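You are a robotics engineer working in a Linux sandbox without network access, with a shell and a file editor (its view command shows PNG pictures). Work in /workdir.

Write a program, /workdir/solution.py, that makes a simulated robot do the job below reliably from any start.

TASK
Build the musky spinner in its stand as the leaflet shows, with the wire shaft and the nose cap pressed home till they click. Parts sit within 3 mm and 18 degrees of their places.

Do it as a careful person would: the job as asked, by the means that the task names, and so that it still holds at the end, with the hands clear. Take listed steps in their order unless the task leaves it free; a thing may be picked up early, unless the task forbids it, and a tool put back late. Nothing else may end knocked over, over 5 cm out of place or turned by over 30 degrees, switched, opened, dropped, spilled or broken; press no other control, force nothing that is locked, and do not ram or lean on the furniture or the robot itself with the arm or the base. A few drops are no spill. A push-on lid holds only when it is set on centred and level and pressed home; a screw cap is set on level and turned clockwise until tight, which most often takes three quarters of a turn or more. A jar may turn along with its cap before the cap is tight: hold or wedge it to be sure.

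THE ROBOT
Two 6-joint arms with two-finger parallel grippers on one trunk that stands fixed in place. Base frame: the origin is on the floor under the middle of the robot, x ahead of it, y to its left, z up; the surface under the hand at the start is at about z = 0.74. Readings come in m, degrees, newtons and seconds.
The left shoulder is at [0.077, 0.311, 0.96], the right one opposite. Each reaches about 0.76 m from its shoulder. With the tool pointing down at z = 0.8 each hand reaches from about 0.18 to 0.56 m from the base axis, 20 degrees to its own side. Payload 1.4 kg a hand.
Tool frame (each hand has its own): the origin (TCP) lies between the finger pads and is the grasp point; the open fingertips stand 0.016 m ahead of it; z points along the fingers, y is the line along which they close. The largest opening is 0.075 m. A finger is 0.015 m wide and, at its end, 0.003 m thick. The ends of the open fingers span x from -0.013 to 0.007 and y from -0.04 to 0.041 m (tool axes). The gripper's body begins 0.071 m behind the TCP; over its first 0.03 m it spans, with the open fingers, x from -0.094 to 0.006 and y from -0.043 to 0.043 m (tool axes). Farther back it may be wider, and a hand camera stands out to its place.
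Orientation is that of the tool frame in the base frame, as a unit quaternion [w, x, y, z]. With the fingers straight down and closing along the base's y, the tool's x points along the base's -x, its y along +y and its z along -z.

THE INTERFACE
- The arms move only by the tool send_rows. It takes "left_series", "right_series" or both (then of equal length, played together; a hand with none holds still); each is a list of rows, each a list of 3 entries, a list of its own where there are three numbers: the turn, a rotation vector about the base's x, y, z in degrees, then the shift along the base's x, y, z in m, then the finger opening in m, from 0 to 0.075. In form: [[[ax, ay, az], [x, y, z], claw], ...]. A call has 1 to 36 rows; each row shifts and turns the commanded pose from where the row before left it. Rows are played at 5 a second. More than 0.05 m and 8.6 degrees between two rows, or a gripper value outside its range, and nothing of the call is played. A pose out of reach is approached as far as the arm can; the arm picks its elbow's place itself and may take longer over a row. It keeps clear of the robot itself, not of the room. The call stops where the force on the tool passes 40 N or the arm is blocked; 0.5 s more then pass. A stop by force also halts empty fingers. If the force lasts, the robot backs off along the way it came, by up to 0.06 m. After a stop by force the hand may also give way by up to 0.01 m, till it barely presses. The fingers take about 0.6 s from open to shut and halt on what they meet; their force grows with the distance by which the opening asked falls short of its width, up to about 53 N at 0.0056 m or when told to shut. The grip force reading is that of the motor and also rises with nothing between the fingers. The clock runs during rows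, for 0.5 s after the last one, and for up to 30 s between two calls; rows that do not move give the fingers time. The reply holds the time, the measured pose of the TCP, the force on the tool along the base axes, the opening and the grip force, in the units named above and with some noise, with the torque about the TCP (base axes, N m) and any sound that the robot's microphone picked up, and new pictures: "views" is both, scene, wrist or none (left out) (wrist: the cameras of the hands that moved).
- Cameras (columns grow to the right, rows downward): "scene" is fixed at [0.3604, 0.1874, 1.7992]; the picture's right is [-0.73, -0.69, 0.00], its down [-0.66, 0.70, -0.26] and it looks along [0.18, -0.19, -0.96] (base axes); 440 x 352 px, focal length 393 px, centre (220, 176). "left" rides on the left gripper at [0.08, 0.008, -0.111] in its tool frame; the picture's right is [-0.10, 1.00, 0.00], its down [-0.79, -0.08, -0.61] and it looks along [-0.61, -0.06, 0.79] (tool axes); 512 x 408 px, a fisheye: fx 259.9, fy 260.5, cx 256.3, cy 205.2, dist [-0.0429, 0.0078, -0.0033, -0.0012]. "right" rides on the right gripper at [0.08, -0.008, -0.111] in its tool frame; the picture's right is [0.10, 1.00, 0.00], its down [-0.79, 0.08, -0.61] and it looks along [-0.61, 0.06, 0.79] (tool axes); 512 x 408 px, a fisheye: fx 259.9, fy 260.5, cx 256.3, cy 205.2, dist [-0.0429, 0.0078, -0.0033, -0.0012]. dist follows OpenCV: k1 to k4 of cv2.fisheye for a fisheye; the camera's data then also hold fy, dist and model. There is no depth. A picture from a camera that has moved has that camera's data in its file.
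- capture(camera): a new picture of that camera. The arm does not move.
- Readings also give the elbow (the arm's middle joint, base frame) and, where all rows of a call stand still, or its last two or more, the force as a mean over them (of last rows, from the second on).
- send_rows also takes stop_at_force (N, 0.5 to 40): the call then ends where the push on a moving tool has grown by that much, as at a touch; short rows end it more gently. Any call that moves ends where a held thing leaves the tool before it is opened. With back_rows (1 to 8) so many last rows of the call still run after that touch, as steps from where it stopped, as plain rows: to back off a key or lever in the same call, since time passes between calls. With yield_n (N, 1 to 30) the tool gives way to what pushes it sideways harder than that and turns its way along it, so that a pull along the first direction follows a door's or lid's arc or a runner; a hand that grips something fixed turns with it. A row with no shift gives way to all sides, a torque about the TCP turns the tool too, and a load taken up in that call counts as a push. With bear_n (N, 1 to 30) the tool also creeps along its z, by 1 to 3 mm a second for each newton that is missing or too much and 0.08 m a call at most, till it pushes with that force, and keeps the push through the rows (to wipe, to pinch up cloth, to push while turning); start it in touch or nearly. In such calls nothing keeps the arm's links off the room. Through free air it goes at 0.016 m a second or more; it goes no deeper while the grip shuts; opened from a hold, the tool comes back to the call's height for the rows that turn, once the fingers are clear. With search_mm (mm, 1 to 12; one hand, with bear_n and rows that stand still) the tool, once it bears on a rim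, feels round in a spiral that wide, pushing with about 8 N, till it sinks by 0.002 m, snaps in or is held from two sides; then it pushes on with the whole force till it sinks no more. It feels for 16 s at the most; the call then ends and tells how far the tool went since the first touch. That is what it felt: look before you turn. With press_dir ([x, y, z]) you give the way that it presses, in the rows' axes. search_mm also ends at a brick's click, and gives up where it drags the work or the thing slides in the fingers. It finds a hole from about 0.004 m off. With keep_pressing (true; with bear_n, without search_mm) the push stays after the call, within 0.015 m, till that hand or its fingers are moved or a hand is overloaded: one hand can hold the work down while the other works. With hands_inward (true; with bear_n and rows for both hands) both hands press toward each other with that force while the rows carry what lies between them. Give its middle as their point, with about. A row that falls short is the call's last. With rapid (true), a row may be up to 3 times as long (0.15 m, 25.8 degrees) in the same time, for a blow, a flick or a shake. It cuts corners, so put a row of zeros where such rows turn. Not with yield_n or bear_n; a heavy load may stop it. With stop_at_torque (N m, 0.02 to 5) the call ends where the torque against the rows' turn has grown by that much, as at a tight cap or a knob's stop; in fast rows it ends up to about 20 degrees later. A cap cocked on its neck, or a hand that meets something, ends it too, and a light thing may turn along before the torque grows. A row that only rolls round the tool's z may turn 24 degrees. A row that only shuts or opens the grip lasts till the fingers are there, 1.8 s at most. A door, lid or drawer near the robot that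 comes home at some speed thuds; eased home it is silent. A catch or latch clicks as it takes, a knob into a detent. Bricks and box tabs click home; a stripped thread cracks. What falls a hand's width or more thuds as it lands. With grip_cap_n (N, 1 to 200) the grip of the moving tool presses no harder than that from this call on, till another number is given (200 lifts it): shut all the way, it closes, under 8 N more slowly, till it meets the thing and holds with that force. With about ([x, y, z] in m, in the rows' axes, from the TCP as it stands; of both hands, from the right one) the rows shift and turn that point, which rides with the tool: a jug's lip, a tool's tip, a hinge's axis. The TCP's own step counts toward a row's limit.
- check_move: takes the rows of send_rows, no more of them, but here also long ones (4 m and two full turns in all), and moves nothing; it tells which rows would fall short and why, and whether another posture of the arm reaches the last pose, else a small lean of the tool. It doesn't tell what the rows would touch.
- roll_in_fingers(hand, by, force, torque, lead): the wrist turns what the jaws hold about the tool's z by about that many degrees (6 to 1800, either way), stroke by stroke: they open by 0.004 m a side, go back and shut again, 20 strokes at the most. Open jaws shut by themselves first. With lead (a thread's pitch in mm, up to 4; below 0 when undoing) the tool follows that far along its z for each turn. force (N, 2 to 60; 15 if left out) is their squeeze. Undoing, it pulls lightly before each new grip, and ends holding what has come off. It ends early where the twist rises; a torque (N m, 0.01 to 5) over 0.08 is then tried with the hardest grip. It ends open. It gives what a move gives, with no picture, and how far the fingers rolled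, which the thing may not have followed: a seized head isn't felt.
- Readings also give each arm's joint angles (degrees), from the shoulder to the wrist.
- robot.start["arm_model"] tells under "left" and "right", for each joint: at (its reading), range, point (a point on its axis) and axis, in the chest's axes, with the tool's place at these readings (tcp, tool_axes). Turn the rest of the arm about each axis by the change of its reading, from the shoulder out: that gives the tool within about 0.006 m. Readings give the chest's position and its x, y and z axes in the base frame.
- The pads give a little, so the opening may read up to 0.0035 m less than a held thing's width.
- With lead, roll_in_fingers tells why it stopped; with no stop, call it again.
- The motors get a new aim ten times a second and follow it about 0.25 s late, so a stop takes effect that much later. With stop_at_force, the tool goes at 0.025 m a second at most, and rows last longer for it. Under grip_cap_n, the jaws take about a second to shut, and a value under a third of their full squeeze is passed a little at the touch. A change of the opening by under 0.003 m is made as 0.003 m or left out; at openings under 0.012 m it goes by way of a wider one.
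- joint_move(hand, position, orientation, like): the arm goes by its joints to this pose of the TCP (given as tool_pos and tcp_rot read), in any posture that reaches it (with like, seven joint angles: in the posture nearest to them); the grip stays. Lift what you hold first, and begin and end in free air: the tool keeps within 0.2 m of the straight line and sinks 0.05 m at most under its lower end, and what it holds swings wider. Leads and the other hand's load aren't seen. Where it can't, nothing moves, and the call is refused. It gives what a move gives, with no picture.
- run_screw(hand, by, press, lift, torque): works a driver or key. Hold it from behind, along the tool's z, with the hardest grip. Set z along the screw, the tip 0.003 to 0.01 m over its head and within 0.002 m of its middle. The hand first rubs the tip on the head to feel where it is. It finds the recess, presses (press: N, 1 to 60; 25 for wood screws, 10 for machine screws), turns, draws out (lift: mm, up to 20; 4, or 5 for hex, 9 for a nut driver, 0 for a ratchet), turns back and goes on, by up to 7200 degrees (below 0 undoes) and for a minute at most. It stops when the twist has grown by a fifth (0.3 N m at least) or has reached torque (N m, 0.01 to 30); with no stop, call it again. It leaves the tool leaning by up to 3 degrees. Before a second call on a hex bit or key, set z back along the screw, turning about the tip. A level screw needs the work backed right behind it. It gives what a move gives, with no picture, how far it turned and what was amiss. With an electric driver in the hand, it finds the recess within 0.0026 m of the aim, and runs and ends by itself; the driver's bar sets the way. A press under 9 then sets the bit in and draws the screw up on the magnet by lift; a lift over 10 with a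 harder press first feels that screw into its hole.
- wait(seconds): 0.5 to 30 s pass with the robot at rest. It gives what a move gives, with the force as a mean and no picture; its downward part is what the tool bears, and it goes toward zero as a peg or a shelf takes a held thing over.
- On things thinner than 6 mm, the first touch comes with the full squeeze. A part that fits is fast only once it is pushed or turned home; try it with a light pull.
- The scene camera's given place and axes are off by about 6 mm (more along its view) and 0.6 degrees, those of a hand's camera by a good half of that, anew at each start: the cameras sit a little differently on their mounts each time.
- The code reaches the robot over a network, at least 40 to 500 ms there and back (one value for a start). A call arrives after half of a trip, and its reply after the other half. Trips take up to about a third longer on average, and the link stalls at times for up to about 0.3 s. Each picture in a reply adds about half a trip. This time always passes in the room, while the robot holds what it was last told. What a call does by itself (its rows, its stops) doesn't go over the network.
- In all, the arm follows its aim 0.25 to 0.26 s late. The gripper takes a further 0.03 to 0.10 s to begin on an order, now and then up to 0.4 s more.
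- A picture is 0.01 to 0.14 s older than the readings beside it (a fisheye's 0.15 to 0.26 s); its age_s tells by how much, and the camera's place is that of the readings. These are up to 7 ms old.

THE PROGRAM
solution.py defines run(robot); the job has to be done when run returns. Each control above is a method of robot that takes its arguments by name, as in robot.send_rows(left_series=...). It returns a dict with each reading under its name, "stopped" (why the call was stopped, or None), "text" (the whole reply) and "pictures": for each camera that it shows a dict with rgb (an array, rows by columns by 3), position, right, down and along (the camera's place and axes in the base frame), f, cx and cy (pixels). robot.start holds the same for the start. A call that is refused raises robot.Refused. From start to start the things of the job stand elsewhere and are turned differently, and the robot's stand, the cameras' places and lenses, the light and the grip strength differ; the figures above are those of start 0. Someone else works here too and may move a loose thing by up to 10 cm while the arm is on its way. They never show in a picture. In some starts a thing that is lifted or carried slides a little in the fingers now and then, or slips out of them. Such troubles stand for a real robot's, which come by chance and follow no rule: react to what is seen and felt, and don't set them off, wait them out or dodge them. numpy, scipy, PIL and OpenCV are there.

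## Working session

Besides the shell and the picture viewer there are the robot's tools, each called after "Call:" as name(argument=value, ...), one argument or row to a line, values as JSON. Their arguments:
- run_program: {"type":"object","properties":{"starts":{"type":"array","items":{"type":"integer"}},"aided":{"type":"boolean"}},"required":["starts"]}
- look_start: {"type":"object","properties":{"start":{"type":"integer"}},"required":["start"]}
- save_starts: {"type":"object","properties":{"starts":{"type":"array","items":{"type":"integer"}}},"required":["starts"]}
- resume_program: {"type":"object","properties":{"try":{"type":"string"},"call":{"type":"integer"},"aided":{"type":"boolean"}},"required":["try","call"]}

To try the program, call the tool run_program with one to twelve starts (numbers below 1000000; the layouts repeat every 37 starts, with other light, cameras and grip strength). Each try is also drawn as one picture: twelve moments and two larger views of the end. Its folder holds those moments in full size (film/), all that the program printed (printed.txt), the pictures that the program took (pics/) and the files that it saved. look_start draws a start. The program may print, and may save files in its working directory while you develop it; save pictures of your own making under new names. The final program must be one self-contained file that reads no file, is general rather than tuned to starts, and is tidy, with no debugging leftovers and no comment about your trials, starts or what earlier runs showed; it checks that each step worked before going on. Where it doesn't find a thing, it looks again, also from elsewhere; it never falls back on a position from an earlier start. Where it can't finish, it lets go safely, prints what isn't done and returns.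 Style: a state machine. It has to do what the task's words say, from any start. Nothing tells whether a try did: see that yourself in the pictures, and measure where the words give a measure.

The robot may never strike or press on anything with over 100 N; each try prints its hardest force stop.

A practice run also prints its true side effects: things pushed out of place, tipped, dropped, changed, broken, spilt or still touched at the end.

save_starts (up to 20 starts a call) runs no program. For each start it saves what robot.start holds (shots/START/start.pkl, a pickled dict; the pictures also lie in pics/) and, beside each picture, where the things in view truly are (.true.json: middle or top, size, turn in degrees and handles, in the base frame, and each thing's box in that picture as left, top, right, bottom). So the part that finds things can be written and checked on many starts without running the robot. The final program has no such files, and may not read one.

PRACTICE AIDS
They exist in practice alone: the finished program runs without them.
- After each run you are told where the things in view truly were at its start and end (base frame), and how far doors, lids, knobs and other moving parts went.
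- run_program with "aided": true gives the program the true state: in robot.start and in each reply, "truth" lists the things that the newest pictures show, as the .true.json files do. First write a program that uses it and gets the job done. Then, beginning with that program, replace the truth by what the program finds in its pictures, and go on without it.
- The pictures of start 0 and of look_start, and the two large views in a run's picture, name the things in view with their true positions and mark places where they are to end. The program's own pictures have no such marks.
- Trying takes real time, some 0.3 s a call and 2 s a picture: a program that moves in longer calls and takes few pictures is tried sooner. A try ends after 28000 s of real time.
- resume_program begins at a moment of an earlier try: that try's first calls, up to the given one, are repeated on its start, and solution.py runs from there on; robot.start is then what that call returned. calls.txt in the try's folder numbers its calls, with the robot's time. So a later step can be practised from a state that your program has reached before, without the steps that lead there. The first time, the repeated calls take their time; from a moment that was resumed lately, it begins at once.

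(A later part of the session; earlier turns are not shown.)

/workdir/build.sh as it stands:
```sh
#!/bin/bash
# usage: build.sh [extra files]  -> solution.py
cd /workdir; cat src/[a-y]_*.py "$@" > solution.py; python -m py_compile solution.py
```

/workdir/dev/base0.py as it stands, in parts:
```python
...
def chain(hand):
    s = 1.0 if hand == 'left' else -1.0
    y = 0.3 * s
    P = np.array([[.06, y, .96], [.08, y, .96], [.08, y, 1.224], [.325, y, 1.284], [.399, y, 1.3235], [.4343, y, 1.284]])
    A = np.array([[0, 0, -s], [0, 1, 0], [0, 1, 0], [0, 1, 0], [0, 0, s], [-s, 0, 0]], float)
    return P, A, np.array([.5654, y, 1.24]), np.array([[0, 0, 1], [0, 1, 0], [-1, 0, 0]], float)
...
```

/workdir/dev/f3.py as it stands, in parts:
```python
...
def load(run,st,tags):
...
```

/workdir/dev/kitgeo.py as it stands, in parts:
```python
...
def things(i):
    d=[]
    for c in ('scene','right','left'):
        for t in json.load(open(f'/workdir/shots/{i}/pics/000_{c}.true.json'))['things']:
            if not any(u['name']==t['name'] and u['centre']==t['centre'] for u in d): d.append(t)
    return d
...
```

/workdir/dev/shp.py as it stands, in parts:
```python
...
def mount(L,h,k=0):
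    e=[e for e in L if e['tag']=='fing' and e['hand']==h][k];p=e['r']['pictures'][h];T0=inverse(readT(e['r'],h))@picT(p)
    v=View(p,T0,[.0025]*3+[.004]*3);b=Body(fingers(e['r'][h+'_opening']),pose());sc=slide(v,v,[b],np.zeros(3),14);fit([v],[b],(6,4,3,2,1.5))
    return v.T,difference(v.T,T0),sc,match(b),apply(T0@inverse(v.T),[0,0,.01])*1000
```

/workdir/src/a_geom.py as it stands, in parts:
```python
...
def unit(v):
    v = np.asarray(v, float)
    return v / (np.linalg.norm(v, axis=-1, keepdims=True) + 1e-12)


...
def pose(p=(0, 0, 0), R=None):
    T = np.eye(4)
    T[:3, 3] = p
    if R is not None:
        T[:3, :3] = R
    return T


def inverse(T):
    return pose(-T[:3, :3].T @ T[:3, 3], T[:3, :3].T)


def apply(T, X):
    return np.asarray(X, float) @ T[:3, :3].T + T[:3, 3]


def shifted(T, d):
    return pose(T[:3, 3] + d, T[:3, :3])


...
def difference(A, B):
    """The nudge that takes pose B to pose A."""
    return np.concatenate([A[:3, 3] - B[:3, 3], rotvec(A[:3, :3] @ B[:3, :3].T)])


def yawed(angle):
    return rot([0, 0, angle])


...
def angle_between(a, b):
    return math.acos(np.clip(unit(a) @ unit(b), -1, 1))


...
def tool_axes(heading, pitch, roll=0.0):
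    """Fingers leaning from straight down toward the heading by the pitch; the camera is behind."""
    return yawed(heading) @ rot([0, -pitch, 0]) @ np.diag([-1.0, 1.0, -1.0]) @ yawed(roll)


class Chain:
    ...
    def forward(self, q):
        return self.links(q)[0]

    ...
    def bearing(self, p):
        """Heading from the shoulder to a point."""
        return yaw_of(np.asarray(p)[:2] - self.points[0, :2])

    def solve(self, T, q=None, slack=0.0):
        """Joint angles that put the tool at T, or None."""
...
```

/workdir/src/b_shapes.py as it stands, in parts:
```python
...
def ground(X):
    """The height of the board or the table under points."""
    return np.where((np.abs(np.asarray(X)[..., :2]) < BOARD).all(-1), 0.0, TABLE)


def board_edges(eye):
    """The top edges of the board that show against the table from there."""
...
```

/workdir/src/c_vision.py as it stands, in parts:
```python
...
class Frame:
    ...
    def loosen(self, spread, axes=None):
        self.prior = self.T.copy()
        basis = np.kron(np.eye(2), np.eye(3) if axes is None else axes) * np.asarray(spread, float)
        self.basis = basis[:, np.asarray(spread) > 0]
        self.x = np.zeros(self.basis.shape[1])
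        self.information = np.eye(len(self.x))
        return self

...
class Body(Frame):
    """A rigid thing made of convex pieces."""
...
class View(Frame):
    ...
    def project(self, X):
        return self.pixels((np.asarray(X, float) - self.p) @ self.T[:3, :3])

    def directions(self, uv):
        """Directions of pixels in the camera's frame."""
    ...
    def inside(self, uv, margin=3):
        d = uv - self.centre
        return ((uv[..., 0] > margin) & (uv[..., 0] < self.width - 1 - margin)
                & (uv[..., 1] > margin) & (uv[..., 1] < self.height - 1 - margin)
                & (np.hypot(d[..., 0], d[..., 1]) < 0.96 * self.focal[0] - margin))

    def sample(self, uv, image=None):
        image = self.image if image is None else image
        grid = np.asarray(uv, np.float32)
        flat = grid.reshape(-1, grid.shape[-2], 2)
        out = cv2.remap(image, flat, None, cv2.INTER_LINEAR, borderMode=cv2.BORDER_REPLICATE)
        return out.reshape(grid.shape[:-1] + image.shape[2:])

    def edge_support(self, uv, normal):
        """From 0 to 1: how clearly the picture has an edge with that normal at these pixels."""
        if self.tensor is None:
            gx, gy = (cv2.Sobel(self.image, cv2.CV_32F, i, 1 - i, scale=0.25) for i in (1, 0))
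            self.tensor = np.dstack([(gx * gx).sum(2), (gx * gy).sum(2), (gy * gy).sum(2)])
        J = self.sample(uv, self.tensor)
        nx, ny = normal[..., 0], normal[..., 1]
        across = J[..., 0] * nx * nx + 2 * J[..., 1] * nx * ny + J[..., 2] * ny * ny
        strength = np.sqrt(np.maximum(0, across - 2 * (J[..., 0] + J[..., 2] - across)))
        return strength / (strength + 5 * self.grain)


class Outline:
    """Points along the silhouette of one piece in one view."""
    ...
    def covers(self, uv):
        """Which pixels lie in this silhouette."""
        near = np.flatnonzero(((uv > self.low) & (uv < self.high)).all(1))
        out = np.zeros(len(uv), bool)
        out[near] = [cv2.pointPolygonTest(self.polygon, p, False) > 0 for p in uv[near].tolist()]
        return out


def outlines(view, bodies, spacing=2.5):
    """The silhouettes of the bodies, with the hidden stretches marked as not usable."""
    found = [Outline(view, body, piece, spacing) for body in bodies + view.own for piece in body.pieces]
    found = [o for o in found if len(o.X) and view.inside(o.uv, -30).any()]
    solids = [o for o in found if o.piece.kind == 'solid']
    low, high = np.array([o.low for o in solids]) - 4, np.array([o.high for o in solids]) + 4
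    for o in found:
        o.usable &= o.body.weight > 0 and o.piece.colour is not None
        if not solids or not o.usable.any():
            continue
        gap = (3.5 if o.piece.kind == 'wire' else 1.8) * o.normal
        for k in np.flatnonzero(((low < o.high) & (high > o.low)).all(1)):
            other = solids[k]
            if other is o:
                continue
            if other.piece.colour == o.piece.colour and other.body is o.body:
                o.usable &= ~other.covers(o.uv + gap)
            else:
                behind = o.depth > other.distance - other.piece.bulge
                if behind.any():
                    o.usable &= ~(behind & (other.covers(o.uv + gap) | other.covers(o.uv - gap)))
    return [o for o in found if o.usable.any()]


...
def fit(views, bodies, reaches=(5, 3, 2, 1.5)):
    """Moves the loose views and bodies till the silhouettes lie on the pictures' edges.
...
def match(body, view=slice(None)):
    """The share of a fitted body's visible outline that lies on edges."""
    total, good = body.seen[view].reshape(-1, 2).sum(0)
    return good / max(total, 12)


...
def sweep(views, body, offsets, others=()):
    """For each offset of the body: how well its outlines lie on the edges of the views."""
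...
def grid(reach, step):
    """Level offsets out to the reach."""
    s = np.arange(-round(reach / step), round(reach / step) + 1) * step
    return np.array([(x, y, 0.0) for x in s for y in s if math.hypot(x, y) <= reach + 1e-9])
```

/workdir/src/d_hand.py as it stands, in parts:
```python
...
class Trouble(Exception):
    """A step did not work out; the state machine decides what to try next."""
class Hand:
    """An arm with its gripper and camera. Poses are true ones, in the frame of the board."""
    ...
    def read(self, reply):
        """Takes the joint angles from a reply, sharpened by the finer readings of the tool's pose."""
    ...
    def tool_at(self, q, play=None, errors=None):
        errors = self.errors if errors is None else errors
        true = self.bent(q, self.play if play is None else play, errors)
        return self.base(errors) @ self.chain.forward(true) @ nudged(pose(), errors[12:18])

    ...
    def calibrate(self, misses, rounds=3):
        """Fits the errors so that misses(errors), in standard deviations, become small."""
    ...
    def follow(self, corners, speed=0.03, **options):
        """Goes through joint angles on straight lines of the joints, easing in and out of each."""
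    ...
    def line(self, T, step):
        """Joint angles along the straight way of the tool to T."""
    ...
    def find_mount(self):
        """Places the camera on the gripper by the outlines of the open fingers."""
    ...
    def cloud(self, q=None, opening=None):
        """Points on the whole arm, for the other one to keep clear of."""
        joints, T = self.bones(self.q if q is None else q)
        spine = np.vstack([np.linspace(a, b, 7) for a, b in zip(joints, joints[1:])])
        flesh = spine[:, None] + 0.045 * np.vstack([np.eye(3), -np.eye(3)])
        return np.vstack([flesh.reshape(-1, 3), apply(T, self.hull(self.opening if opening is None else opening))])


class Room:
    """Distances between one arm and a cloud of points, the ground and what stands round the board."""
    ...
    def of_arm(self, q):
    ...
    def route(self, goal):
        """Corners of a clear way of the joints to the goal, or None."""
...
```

```bash
cd /workdir; cat > src/e_bench.py <<'E'


# ---------------------------------------------------------------- what is where

def colour_spots(view):
    """Directions, in the camera's frame, of the red, green and purple spots of a picture."""
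    r, g, b = cv2.split(view.image + 6)
    masks = {'red': (r > 2 * g) & (r > 1.8 * b) & (g < 1.45 * b) & (r > 40),
             'green': (g > 1.3 * r) & (g > 1.5 * b) & (g > 35),
             'purple': (b > 1.5 * g) & (r > 1.15 * g) & (b > 35)}
    spots = {}
    for colour, mask in masks.items():
        _, _, stats, centres = cv2.connectedComponentsWithStats(mask.astype(np.uint8))
        spots[colour] = np.vstack([view.directions(centres[1:][stats[1:, 4] >= 8]), [0, 0, -1]])
    return spots


def spot_misses(view, camera):
    """For each coloured part of the kit: how far the nearest spot of its colour is from where it should show."""
    misses = []
    for design in (GREEN, FIRST_RED, SECOND_RED, BULLET, SHAFT):
        away = view.spots[design.pieces[0].colour] - unit(apply(inverse(camera), design.seat + UP * design.height / 2))
        misses.append(away[np.argmin((away * away).sum(1))])
    return np.array(misses)


def resting(design, place, tilt, yaw):
    """The pose of a part that rests with its middle over a place."""
    R = yawed(yaw) @ rot([tilt * DEG, 0, 0])
    X = np.vstack([piece.points for piece in design.pieces]) @ R.T
    middle = (X.max(0) + X.min(0)) / 2 * [1, 1, 0]
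    return pose(np.append(place[:2], float(ground(place)) - X[:, 2].min()) - middle, R)


def middle_of(body):
    return apply(body.T, np.mean([piece.points.mean(0) for piece in body.pieces if piece.kind == 'solid'], 0))


def skin_of(pieces, T):
    return apply(T, np.vstack([piece.skin for piece in pieces]))


class Bench:
    """The two hands and all that they know of the things on the table."""

    def __init__(self, robot):
        self.robot = robot
        self.hands = [Hand(robot, 'left'), Hand(robot, 'right')]
        self.things = {d: Body(d.pieces, pose(d.seat)) for d in LEAFLET if d.seat is not None}
        self.pegs = Body(PEGS, pose())
        self.missing = {STAND, SKIRT, LARGE_SPOON, SMALL_SPOON}
        self.views = []

    def other(self, hand):
        return self.hands[hand is self.hands[0]]

    def scenery(self, *without):
        """The known things as bodies that stay where they are in a fit."""
        return [self.pegs] + [Body(b.pieces, b.T) for d, b in self.things.items() if d not in without]

    def obstacles(self, *without):
        return np.vstack([skin_of(b.pieces, b.T) for b in self.scenery(*without)])

    def room(self, hand, opening=None, without=(), alone=False, careful=False):
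        """careful: keep above all loose things, as some of them have not been found yet."""
        points = self.obstacles(*without)
        if not alone:
            other = self.other(hand)
            points = np.vstack([points, other.cloud()])
            if other.held:
                points = np.vstack([points, skin_of(other.held.pieces, other.T @ other.held.T)])
        cargo = skin_of(hand.held.pieces, hand.held.T) if hand.held else None
        return Room(hand, points, hand.opening if opening is None else opening, cargo, 0.065 if careful else -1.0)

    def travel(self, hand, goal, speed=0.035, without=(), **options):
        """Takes a hand to joint angles by a clear way, parking the other one if that is in the way."""
        for attempt in range(2):
            room = self.room(hand, max(hand.opening, hand.claw), without, careful=bool(self.missing))
            way = room.route(goal) if room.of_arm(goal) > 2 * MM else None
            if way:
                return hand.follow(way, speed, **options)
            if attempt == 0:
                self.park(self.other(hand))
        raise Trouble(f'no clear way for the {hand.name} hand')

    def park(self, hand):
        goal = np.radians([-12, -5, 100, 50, 90, 0])
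        if np.abs(hand.q - goal).max() > 5 * DEG:
            way = self.room(hand, max(hand.opening, hand.claw)).route(goal)
            if way is None:
                raise Trouble(f'no clear way to park the {hand.name} hand')
            hand.follow(way, 0.04)

    # -- finding the board and the errors of the arms

    def first_look(self):
        """Pictures from poses that are high and near enough to be safe before anything is known."""
        def go(hand, x, y, z, heading, pitch, roll, **options):
            s = hand.side
            q = hand.chain.solve(pose([x, 0.05 + s * y, z], tool_axes(s * heading * DEG, pitch * DEG, s * roll * DEG)))
            return hand.follow([q], 0.04, hold=1, **options)

        for hand in self.hands:
            for pitch in (65, 78, 50):
                go(hand, 0.33, 0.36, 1.05, 0, pitch, 0)
                if hand.find_mount():
                    break
            else:
                raise Trouble(f'the {hand.name} camera does not show the fingers clearly')
        for hand in self.hands:
            for spot in ((.34, .26, .93, -40, 28, 18), (.29, .2, 1.0, -15, 3, 0), (.37, .07, .93, -12, 22, -22),
                         (.28, .03, .97, -40, 0, 0), (.35, .16, .99, 15, 12, 22), (.36, .22, .92, -5, 15, -20)):
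                self.views.append(hand.view(go(hand, *spot, picture=True)))
            go(hand, 0.27, 0.38, 1.02, 0, 20, 0)

    def find_board(self):
        """Places the board, and with it both arms, by the kit's coloured parts."""
        for view in self.views:
            view.spots = colour_spots(view)

        def support(shift):
            misses = np.vstack([spot_misses(v, shifted(v.T, -shift)) for v in self.views])
            return np.exp(-0.5 * (misses ** 2).sum(1) / 0.07 ** 2).sum()

        origin = max(grid(0.24, 0.03) + [0.48, 0.05, 0.749], key=support)
        for hand in self.hands:
            hand.origin = origin
            views = [v for v in self.views if v.hand is hand]

            def misses(errors):
                return np.vstack([spot_misses(v, hand.tool_at(v.q, v.play, errors) @ hand.mount) for v in views])

            for width in (0.09, 0.05, 0.025, 0.012):
                weight = 3 / width / (1 + (misses(hand.errors) ** 2).sum(1, keepdims=True) / width ** 2)
                hand.calibrate(lambda errors: (misses(errors) * weight).ravel(), 2)
            if (np.linalg.norm(misses(hand.errors), axis=1) < 0.015).sum() < 2 * len(views):
                raise Trouble('the kit is not in sight')

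    def register(self, view, shift=1 * MM, turn=0.25 * DEG, reaches=(3, 2, 1.5), loose=(), without=()):
        """Corrects a view's pose by the known things in it; loose bodies are fitted along with it."""
        view.tool = view.hand.tool_at(view.q, view.play)
        view.T = view.tool @ view.hand.mount
        view.own[0].T = view.tool
        view.loosen([shift] * 3 + [turn] * 3)
        known = self.scenery(*without) + [Body(board_edges(view.p), pose(), weight=0.3)]
        fit([view], known + list(loose), reaches)
        view.own[0].T = view.T @ inverse(view.hand.mount)
        view.matched = sum(b.seen[0, 1] for b in known[:-1])
        view.covariance = view.basis @ np.linalg.inv(view.information) @ view.basis.T
        view.loosen([0] * 6)
        return view

    def refine_arms(self, reaches):
        """Fits the arms' errors to the outlines of the kit in all pictures so far."""
        for hand in self.hands:
            views = [self.register(v, 4 * MM, 1 * DEG, reaches) for v in self.views if v.hand is hand]
            views = [v for v in views if v.matched > 40]
            if len(views) < 4:
                raise Trouble('the kit does not show clearly')
            floor = np.diag([0.4 * MM] * 3 + [0.07 * DEG] * 3) ** 2
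            roots = [np.linalg.cholesky(np.linalg.inv(4 * v.covariance + floor)).T for v in views]
            hand.calibrate(lambda errors: np.concatenate([
                root @ difference(hand.tool_at(v.q, v.play, errors) @ hand.mount, v.T)
                for v, root in zip(views, roots)]))

    # -- looking

    def vantage(self, point, hands, seen_from=(), distances=(0.2, 0.26, 0.34), elevations=(50, 35, 65), without=()):
        """A hand and its joint angles for a clear view of a point, from a side not yet used."""
        options = []
        for hand, turn, (i, distance), (j, elevation) in itertools.product(
                hands, range(-90, 91, 15), enumerate(distances), enumerate(elevations)):
            heading = hand.bearing(point) + turn * DEG
            sight = yawed(heading) @ [math.cos(elevation * DEG), 0, -math.sin(elevation * DEG)]
            sameness = max([0] + [60 - angle_between(sight, s) / DEG for s in seen_from])
            reach = np.linalg.norm((point - hand.shoulder)[:2])
            options.append((abs(turn) / 60 + 0.6 * i + 0.3 * j + sameness / 12 + 4 * reach, len(options),
                            hand, heading, sight, distance, elevation))
        rooms = {hand: self.room(hand, alone=True, careful=bool(self.missing)) for hand in hands}
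        solids = self.obstacles(*without) - point
        for _, _, hand, heading, sight, distance, elevation in sorted(options):
            along = -solids @ sight
            if ((along > 0.02) & (np.linalg.norm(solids + along[:, None] * sight, axis=1) < 0.008)).sum() > 3:
                continue
            R = tool_axes(heading, (73 - elevation) * DEG)
            q = hand.solve(pose(point - distance * sight - R @ hand.mount[:3, 3], R))
            if q is not None and rooms[hand].of_arm(q) > 0.012:
                return hand, q
        return None

    def look_at(self, point, hands, count=1, **options):
        """Registered views of a point from different sides."""
        views = []
        for _ in range(count):
            choice = self.vantage(point, hands, [unit(point - v.p) for v in views], **options)
            if choice:
                hand, q = choice
                views.append(self.register(hand.view(self.travel(hand, q, hold=1, picture=True)),
                                           without=options.get('without', ())))
        return views

    def scan(self):
        """Views of the whole board from near by."""
        views = []
        for hand in self.hands:
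            self.park(self.other(hand))
            for x, y, count in ((-0.09, 0.19, 1), (0.09, 0.22, 2), (0.11, 0.03, 2), (-0.07, 0.03, 1)):
                views += self.look_at(np.array([x, y * hand.side, 0.01]), [hand], count, distances=(0.24, 0.3, 0.38))
        return views

    # -- finding a part

    def strangeness(self, view, without):
        """Per pixel: how much the picture differs from plain ground, and whether that ground is in sight."""
        if not hasattr(view, 'unlike'):
            plain = cv2.medianBlur(np.clip(view.image, 0, 255).astype(np.uint8), 41).astype(np.float32)
            step = np.linalg.norm(cv2.GaussianBlur(view.image - plain, (0, 0), 0.8), axis=2)
            view.unlike = np.clip(step / (view.grain + 0.12 * plain.mean(2)) - 0.6, 0, 1.5).astype(np.float32)
        free = np.ones(view.unlike.shape, np.uint8)
        for body in self.scenery(*without) + view.own:
            for piece in body.pieces:
                o = Outline(view, body, piece, 5.0)
                if len(o.X):
                    corners = np.round(o.polygon).astype(np.int32)
                    cv2.polylines(free, [corners], False, 0, 6)
                    if piece.kind == 'solid':
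                        cv2.fillPoly(free, [corners], 0)
        for corners, filled in ((LABEL, True), (np.column_stack([RIM * MM, [-0.003] * 4]), False)):
            X = np.vstack([np.linspace(a, b, 25) for a, b in zip(corners, np.roll(corners, -1, 0))])
            corners = np.round(view.project(X)).astype(np.int32)
            cv2.polylines(free, [corners], True, 0, 7)
            if filled:
                cv2.fillPoly(free, [corners], 0)
        return np.dstack([view.unlike * free, free]).astype(np.float32)

    def likely_places(self, design, views, count):
        """Places where the views agree that there is something besides the known things."""
        step = 4 * MM
        X = np.stack(np.meshgrid(np.arange(-0.2, 0.225, step), np.arange(-0.31, 0.31, step), [0.0], indexing='ij'),
                     -1)[:, :, 0]
        size = np.ptp(np.vstack([p.points for p in design.pieces if p.kind == 'solid']), axis=0)
        heights = np.array([0.55, 0.85]) * size[2] if design is STAND else np.array([0.3, 0.7]) * size.min()
        total = np.zeros(X.shape[:2] + (len(heights), 2))
        for view in views:
            image = self.strangeness(view, [design])
            for k, height in enumerate(heights):
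                X[..., 2] = ground(X) + height
                uv = view.project(X)
                nearness = np.minimum(1, 0.3 / np.linalg.norm(X - view.p, axis=2)) ** 2
                total[:, :, k] += view.sample(uv, image) * (view.inside(uv) * nearness)[..., None]
        score = ((total[..., 0] / (total[..., 1] + 0.5)) ** 3).sum(2)
        score = cv2.GaussianBlur(score, (0, 0), min(size.max(), 0.06) / 5 / step)
        places = []
        for _ in range(count):
            places.append(X.reshape(-1, 3)[score.argmax()].copy())
            score[np.linalg.norm((X - places[-1])[..., :2], axis=2) < 0.025] = -1
        return places

    def loosened(self, design, T, shift=3 * MM, turn=6 * DEG):
        """A body for a part at about T, free in the ways in which it can differ from that."""
        if not design.bladed and T[2, 2] > 0.99:
            return Body(design.pieces, T, [shift, shift, shift / 4, turn / 6, turn / 6, 0])
        return Body(design.pieces, T, [shift] * 3 + [turn, turn, turn * design.bladed], T[:3, :3])

    def best_views(self, views, point, count):
        """The views that show a point best, from different sides."""
        def worth(view):
            o = view.project(point)
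            hidden = any(line.covers(o[None])[0] for line in view.own_outlines())
            return (view.inside(o, 12) and not hidden) / np.linalg.norm(point - view.p)

        worths, chosen = {v: worth(v) for v in views}, []
        while len(chosen) < count and worths and max(worths.values()) > 0:
            chosen.append(max(worths, key=worths.get))
            for v in worths:
                worths[v] *= min(1, angle_between(point - v.p, point - chosen[-1].p) / (40 * DEG))
            del worths[chosen[-1]]
        return chosen

    def identify(self, design, views, place):
        """The part's best fit round a place, and how well it matches."""
        views = self.best_views(views, place, 5)
        others = [Body([p for p in b.pieces if np.linalg.norm(apply(b.T, p.points.mean(0)) - place) < 0.15],
                       b.T, weight=0) for b in self.scenery(design)]
        offsets, guesses = grid(0.018, 0.002), []
        for tilt in design.rests:
            yaws = range(0, 360, 12) if tilt else range(0, 180, 12) if design.bladed else [0]
            for yaw in yaws:
                T = resting(design, place, tilt, yaw * DEG)
                score = sweep(views[:3], Body(design.pieces, T), offsets, others)
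                guesses.append((score.max(), shifted(T, offsets[score.argmax()])))
        best = (0.0, None)
        for _, T in sorted(guesses, key=lambda g: -g[0])[:3]:
            body = self.loosened(design, T, 4 * MM, 8 * DEG)
            fit(views, [body] + others, (5, 4, 3, 2, 1.5))
            if match(body) > best[0]:
                best = (match(body), body)
        return best

    def search(self, design, views):
        """The part's best fit anywhere on or beside the board, and how well it matches."""
        best = (0.0, None)
        for place in self.likely_places(design, views, 5):
            best = max(best, self.identify(design, views, place), key=lambda found: found[0])
            if best[0] > 0.65:
                break
        return best
E
python - <<'E'
s=open('/workdir/src/c_vision.py').read()
s=s.replace('''    def edge_support(self''','''    def own_outlines(self):
        found = [Outline(self, body, piece, 8.0) for body in self.own for piece in body.pieces]
        return [o for o in found if len(o.X)]

    def edge_support(self''')
s=s.replace('''    low, high = np.array([o.low for o in solids]) - 4, np.array([o.high for o in solids]) + 4
''','''    low, high = np.array([o.low for o in solids]) - 4, np.array([o.high for o in solids]) + 4
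''')
open('/workdir/src/c_vision.py','w').write(s)
E
cat > dev/hook.py <<'E'


# ======================= development hooks (not part of the final program)
import pickle, time, os, sys, traceback
np.set_printoptions(precision=2, suppress=True, linewidth=170)
U6 = np.array([1e3, 1e3, 1e3, 57.3, 57.3, 57.3])
class Recorder:
    def __init__(s, robot):
        s._r = robot; s.start = robot.start; s.Refused = robot.Refused; s.n = 0; s.t = robot.start['time']; s.truth = {}
        s.f = open('rec.pkl', 'wb'); s._put('start', {}, robot.start)
    def _put(s, name, kw, r):
        r2 = dict(r); r2['pictures'] = {c: {**p, 'rgb': cv2.imencode('.png', p['rgb'])[1]} for c, p in (r.get('pictures') or {}).items()}
        pickle.dump((name, kw, r2), s.f); s.f.flush(); s.t = r.get('time', s.t); s.last = r
    def __getattr__(s, name):
        f = getattr(s._r, name)
        def call(**kw):
            r = f(**kw); s.n += 1; s._put(name, kw, r)
            if r.get('stopped'): print('   [%d] STOPPED' % s.n, r['stopped'])
            for l in r.get('text', '').split('\n'):
                if not l.startswith(('time', 'left', 'right', 'chest')) and l.strip() and 'picture' not in l: print('   [%d] TEXT' % s.n, l[:200])
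            return r
        return call
E
cat > dev/t1.py <<'E'
def run(robot):
    R = Recorder(robot); b = Bench(R); t = time.time()
    b.first_look(); b.find_board(); print('board', b.hands[0].origin, time.time() - t)
    b.refine_arms((6, 4, 3, 2, 1.5)); b.refine_arms((3, 2, 1.5)); print([int(v.matched) for v in b.views], time.time() - t)
    e0 = [h.errors.copy() for h in b.hands]
    b.views += b.scan(); b.refine_arms((3, 2, 1.5)); print([int(v.matched) for v in b.views], time.time() - t)
    for h, e in zip(b.hands, e0):
        print(h.name, np.degrees(h.errors[:6]), h.errors[6:12] * U6, np.degrees(h.errors[18:]))
        print('  resid', np.sqrt(np.mean([(difference(v.T @ inverse(h.mount), h.tool_at(v.q, v.play)) * U6) ** 2 for v in b.views if v.hand is h], 0)),
              'before', np.sqrt(np.mean([(difference(v.T @ inverse(h.mount), h.tool_at(v.q, v.play, e)) * U6) ** 2 for v in b.views[12:] if v.hand is h], 0)))
    for h in b.hands: b.park(h)
E
cat > dev/rec.py <<'E'
from lib import *
import glob
def records(run):
    d=glob.glob(f'/workdir/runs/{run}*')[0];f=open(d+'/rec.pkl','rb');out=[]
    while True:
        try: out.append(pickle.load(f))
        except EOFError: return out
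def decode(r):
    r=dict(r);r['pictures']={c:{**p,'rgb':cv2.imdecode(p['rgb'],1)} for c,p in r['pictures'].items()};return r
class Replay:
    class Refused(Exception): pass
    def __init__(s,run): s.L=records(run);s.start=decode(s.L[0][2]);s.n=0
    def __getattr__(s,name):
        def call(**kw):
            s.n+=1;assert s.L[s.n][0]==name,(s.n,name,s.L[s.n][0]);return decode(s.L[s.n][2])
        return call
E
./build.sh dev/hook.py dev/t1.py && cd dev && python - <<'E'
from lib import *
import time
class Fake:
    def __init__(s): s.start=pickle.load(open('/workdir/shots/0/start.pkl','rb'))
b=Bench(Fake())
for h in b.hands:
    h.origin=np.array([.53,.08,.749])
    for x,y,z,hd,p,r in ((0.33, 0.36, 1.05, 0, 65, 0),(0.33, 0.36, 1.05, 0, 78, 0),(.34, .26, .93, -40, 28, 18), (.29, .2, 1.0, -15, 3, 0), (.37, .07, .93, -12, 22, -22),(.28, .03, .97, -40, 0, 0), (.35, .16, .99, 15, 12, 22), (.36, .22, .92, -5, 15, -20),(0.27, 0.38, 1.02, 0, 20, 0)):
        s=h.side;q=h.chain.solve(pose([x,.05+s*y,z],tool_axes(s*hd*DEG,p*DEG,s*r*DEG)));print(h.name,None if q is None else np.degrees(q))
    print(h.chain.forward(np.radians([-12, -5, 100, 50, 90, 0])))
for h in b.hands:
  for x, y, count in ((-0.09, 0.19, 1), (0.09, 0.22, 2), (0.11, 0.03, 2), (-0.07, 0.03, 1)):
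    t=time.time();c=b.vantage(np.array([x,y*h.side,.01]),[h],distances=(.24,.3,.38));t1=time.time()-t;r=b.room(h,careful=True,alone=True);t2=time.time()-t;w=r.route(c[1]);print(np.degrees(c[1]),h.tool_at(c[1])[:3,3],len(w),t1,t2,time.time()-t,len(r.points),len(r.hull))
E
```

```text
left [-38.6  -36.78 134.47  23.13  55.57 -18.64]
left [-43.39 -43.92 148.08   2.14  47.79 -11.12]
left [ -6.2  -11.15 127.04  43.9   70.19 -60.64]
left [ 12.62  -1.06 100.63  77.43  89.88  -2.38]
left [ 28.75   8.01 107.84  43.    96.2   37.59]
left [44.38 18.26 85.56 76.17 90.    4.38]
left [19.25  7.04 93.96 69.03 96.72 11.66]
left [  2.83   3.17 114.51  47.33  89.44  17.9 ]
left [-33.77 -12.22 105.88  69.5   79.04 -32.14]
[[-0.8  -0.21  0.56  0.4 ]
 [-0.17  0.98  0.12  0.37]
 [-0.57  0.   -0.82  1.04]
 [ 0.    0.    0.    1.  ]]
right [ -4.15 -47.71 139.13  23.64  86.24  -1.76]
right [ -4.91 -58.06 151.91   8.19  85.2   -1.02]
right [ 17.14 -10.36 127.11  37.15  79.49 -38.41]
right [31.08  7.21 91.89 78.01 90.83 16.05]
right [ 41.8   20.93  91.31  48.44 100.73  49.97]
right None
right [34.34 17.93 80.51 73.67 99.08 26.71]
right [ 21.05   7.77 109.4   48.39  94.1   35.53]
right [ -8.77 -20.99 112.26  68.95  87.01  -8.25]
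[[-0.8   0.21  0.56  0.4 ]
 [ 0.17  0.98 -0.12 -0.37]
 [-0.57  0.   -0.82  1.04]
 [ 0.    0.    0.    1.  ]]
[  5.75   9.96 119.71  27.36  90.42   1.17] [-0.13  0.19  0.12] 2 0.6480321884155273 0.6486339569091797 0.6849977970123291 2168 1161
[ 0.81 48.99 59.99 47.81 90.31  0.74] [0.05 0.21 0.12] 2 0.013203620910644531 0.013917922973632812 0.0987095832824707 2168 1161
[18.95 41.4  81.55 18.75 90.32  0.78] [0.05 0.04 0.11] 2 0.016436338424682617 0.01691913604736328 0.1771867275238037 2168 1161
[ 26.4   22.2  103.49  31.19  90.1    1.03] [-0.11  0.04  0.12] 1 0.009896278381347656 0.010280847549438477 0.04495644569396973 2168 1161
[ 32.1   22.34 102.88  35.61 102.77  33.45] [-0.13 -0.18  0.12] 1 0.013896942138671875 0.014534235000610352 0.04819369316101074 2168 1161
[16.77 56.94 45.39 54.4  90.14  0.84] [ 0.05 -0.22  0.12] 1 0.010663032531738281 0.011140108108520508 0.0437774658203125 2168 1161
[31.89 59.95 47.47 34.12 90.19  0.84] [ 0.05 -0.06  0.11] 1 0.016078948974609375 0.016536951065063477 0.04768705368041992 2168 1161
[42.05 41.43 73.03 42.19 89.91  0.98] [-0.1  -0.05  0.12] 1 0.011255264282226562 0.011846303939819336 0.03931689262390137 2168 1161
```

```bash
cd /workdir && ls -la . src dev runs && wc -l src/*.py dev/*.py
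```

```text
.:
total 108
drwxr-xr-x  9 agent agent  4096 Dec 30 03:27 .
drwxr-xr-x 22 root  root   4096 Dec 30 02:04 ..
drwxr-xr-x  2 agent agent  4096 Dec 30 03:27 __pycache__
-rwxr-xr-x  1 agent agent   145 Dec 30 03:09 build.sh
drwxr-xr-x  2 agent agent  4096 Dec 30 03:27 dev
drwxr-xr-x  2 agent agent  4096 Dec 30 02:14 pics
drwxr-xr-x 13 agent agent  4096 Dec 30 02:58 runs
drwxr-xr-x 42 agent agent  4096 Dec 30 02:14 shots
-rw-r--r--  1 agent agent 59752 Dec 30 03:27 solution.py
drwxr-xr-x  2 agent agent  4096 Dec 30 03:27 src
drwxr-xr-x  3 agent agent  4096 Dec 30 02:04 start0
-rw-r--r--  1 agent agent   938 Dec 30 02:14 tab.py

dev:
total 1924
drwxr-xr-x 2 agent agent    4096 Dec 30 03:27 .
drwxr-xr-x 9 agent agent    4096 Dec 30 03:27 ..
-rw-r--r-- 1 agent agent    1262 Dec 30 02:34 an2.py
-rw-r--r-- 1 agent agent     477 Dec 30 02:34 an2b.py
-rw-r--r-- 1 agent agent     638 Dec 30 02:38 an3.py
-rw-r--r-- 1 agent agent     401 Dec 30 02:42 an3b.py
-rw-r--r-- 1 agent agent     599 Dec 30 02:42 an4.py
-rw-r--r-- 1 agent agent    1458 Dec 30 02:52 an6.py
-rw-r--r-- 1 agent agent    2442 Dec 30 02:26 base0.py
-rw-r--r-- 1 agent agent 1668684 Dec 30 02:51 cal1.pkl
-rw-r--r-- 1 agent agent    5316 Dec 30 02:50 cal1.py
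-rw-r--r-- 1 agent agent    1501 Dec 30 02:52 cal2.pkl
-rw-r--r-- 1 agent agent    3832 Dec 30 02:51 cal2.py
-rw-r--r-- 1 agent agent    2290 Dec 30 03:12 f1.py
-rw-r--r-- 1 agent agent     362 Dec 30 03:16 f2.py
-rw-r--r-- 1 agent agent    3009 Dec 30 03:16 f3.py
-rw-r--r-- 1 agent agent    2724 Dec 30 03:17 f4.py
-rw-r--r-- 1 agent agent    2665 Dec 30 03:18 f5.py
-rw-r--r-- 1 agent agent    1773 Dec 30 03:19 f6.py
-rw-r--r-- 1 agent agent    2328 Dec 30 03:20 f7.py
-rw-r--r-- 1 agent agent    1172 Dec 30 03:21 f8.py
-rw-r--r-- 1 agent agent    1184 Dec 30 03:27 hook.py
-rw-r--r-- 1 agent agent     804 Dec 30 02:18 kin0.py
-rw-r--r-- 1 agent agent    1277 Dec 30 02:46 kitgeo.py
-rw-r--r-- 1 agent agent    1653 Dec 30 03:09 lib.py
-rw-r--r-- 1 agent agent     678 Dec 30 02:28 mont.py
-rw-r--r-- 1 agent agent    1129 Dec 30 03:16 mounts.pkl
-rw-r--r-- 1 agent agent    1780 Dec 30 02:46 mv0.py
-rw-r--r-- 1 agent agent    1307 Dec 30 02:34 plot.py
-rw-r--r-- 1 agent agent     685 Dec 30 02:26 reach.py
-rw-r--r-- 1 agent agent     633 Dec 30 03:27 rec.py
-rw-r--r-- 1 agent agent  112940 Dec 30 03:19 reg.pkl
-rw-r--r-- 1 agent agent    1555 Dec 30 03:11 shapefit.py
-rw-r--r-- 1 agent agent    6880 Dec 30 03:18 shapes.pkl
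-rw-r--r-- 1 agent agent    1208 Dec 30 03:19 shapes2.pkl
-rw-r--r-- 1 agent agent    3228 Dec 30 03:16 shp.py
-rw-r--r-- 1 agent agent     910 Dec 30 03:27 t1.py
-rw-r--r-- 1 agent agent    2430 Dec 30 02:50 vis0.py
-rw-r--r-- 1 agent agent    1463 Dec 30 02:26 x1.py
-rw-r--r-- 1 agent agent     802 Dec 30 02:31 x2.py
-rw-r--r-- 1 agent agent    1515 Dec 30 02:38 x3.py
-rw-r--r-- 1 agent agent    1208 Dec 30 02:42 x4.py
-rw-r--r-- 1 agent agent    1408 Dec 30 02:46 x5.py
-rw-r--r-- 1 agent agent     843 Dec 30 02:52 x6.py
-rw-r--r-- 1 agent agent    3107 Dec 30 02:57 x7.py

runs:
total 52
drwxr-xr-x 13 agent agent 4096 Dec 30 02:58 .
drwxr-xr-x  9 agent agent 4096 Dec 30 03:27 ..
drwxr-xr-x  4 agent agent 4096 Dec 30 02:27 003_start0
drwxr-xr-x  4 agent agent 4096 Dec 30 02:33 004_start0
drwxr-xr-x  4 agent agent 4096 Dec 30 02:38 005_start1
drwxr-xr-x  4 agent agent 4096 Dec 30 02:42 006_start1
drwxr-xr-x  4 agent agent 4096 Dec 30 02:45 007_start1
drwxr-xr-x  4 agent agent 4096 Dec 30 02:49 008_start0
drwxr-xr-x  4 agent agent 4096 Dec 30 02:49 008_start5
drwxr-xr-x  4 agent agent 4096 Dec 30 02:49 008_start7
drwxr-xr-x  4 agent agent 4096 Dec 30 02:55 009_start0
drwxr-xr-x  4 agent agent 4096 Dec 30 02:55 009_start7
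drwxr-xr-x  4 agent agent 4096 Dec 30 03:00 010_start7

src:
total 72
drwxr-xr-x 2 agent agent  4096 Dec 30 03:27 .
drwxr-xr-x 9 agent agent  4096 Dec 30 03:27 ..
-rw-r--r-- 1 agent agent  4739 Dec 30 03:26 a_geom.py
-rw-r--r-- 1 agent agent  8144 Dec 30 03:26 b_shapes.py
-rw-r--r-- 1 agent agent 13936 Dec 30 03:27 c_vision.py
-rw-r--r-- 1 agent agent 14963 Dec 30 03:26 d_hand.py
-rw-r--r-- 1 agent agent 15876 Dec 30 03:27 e_bench.py
   153 src/a_geom.py
   154 src/b_shapes.py
   297 src/c_vision.py
   306 src/d_hand.py
   307 src/e_bench.py
    24 dev/an2.py
     8 dev/an2b.py
    11 dev/an3.py
     6 dev/an3b.py
     9 dev/an4.py
    23 dev/an6.py
    52 dev/base0.py
    75 dev/cal1.py
    59 dev/cal2.py
    37 dev/f1.py
     9 dev/f2.py
    50 dev/f3.py
    32 dev/f4.py
    32 dev/f5.py
    20 dev/f6.py
    26 dev/f7.py
    22 dev/f8.py
    22 dev/hook.py
    17 dev/kin0.py
    25 dev/kitgeo.py
    24 dev/lib.py
    15 dev/mont.py
    34 dev/mv0.py
    21 dev/plot.py
    15 dev/reach.py
    16 dev/rec.py
    23 dev/shapefit.py
    43 dev/shp.py
    11 dev/t1.py
    43 dev/vis0.py
    24 dev/x1.py
    19 dev/x2.py
    34 dev/x3.py
    22 dev/x4.py
    25 dev/x5.py
    16 dev/x6.py
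    48 dev/x7.py
  2209 total
```

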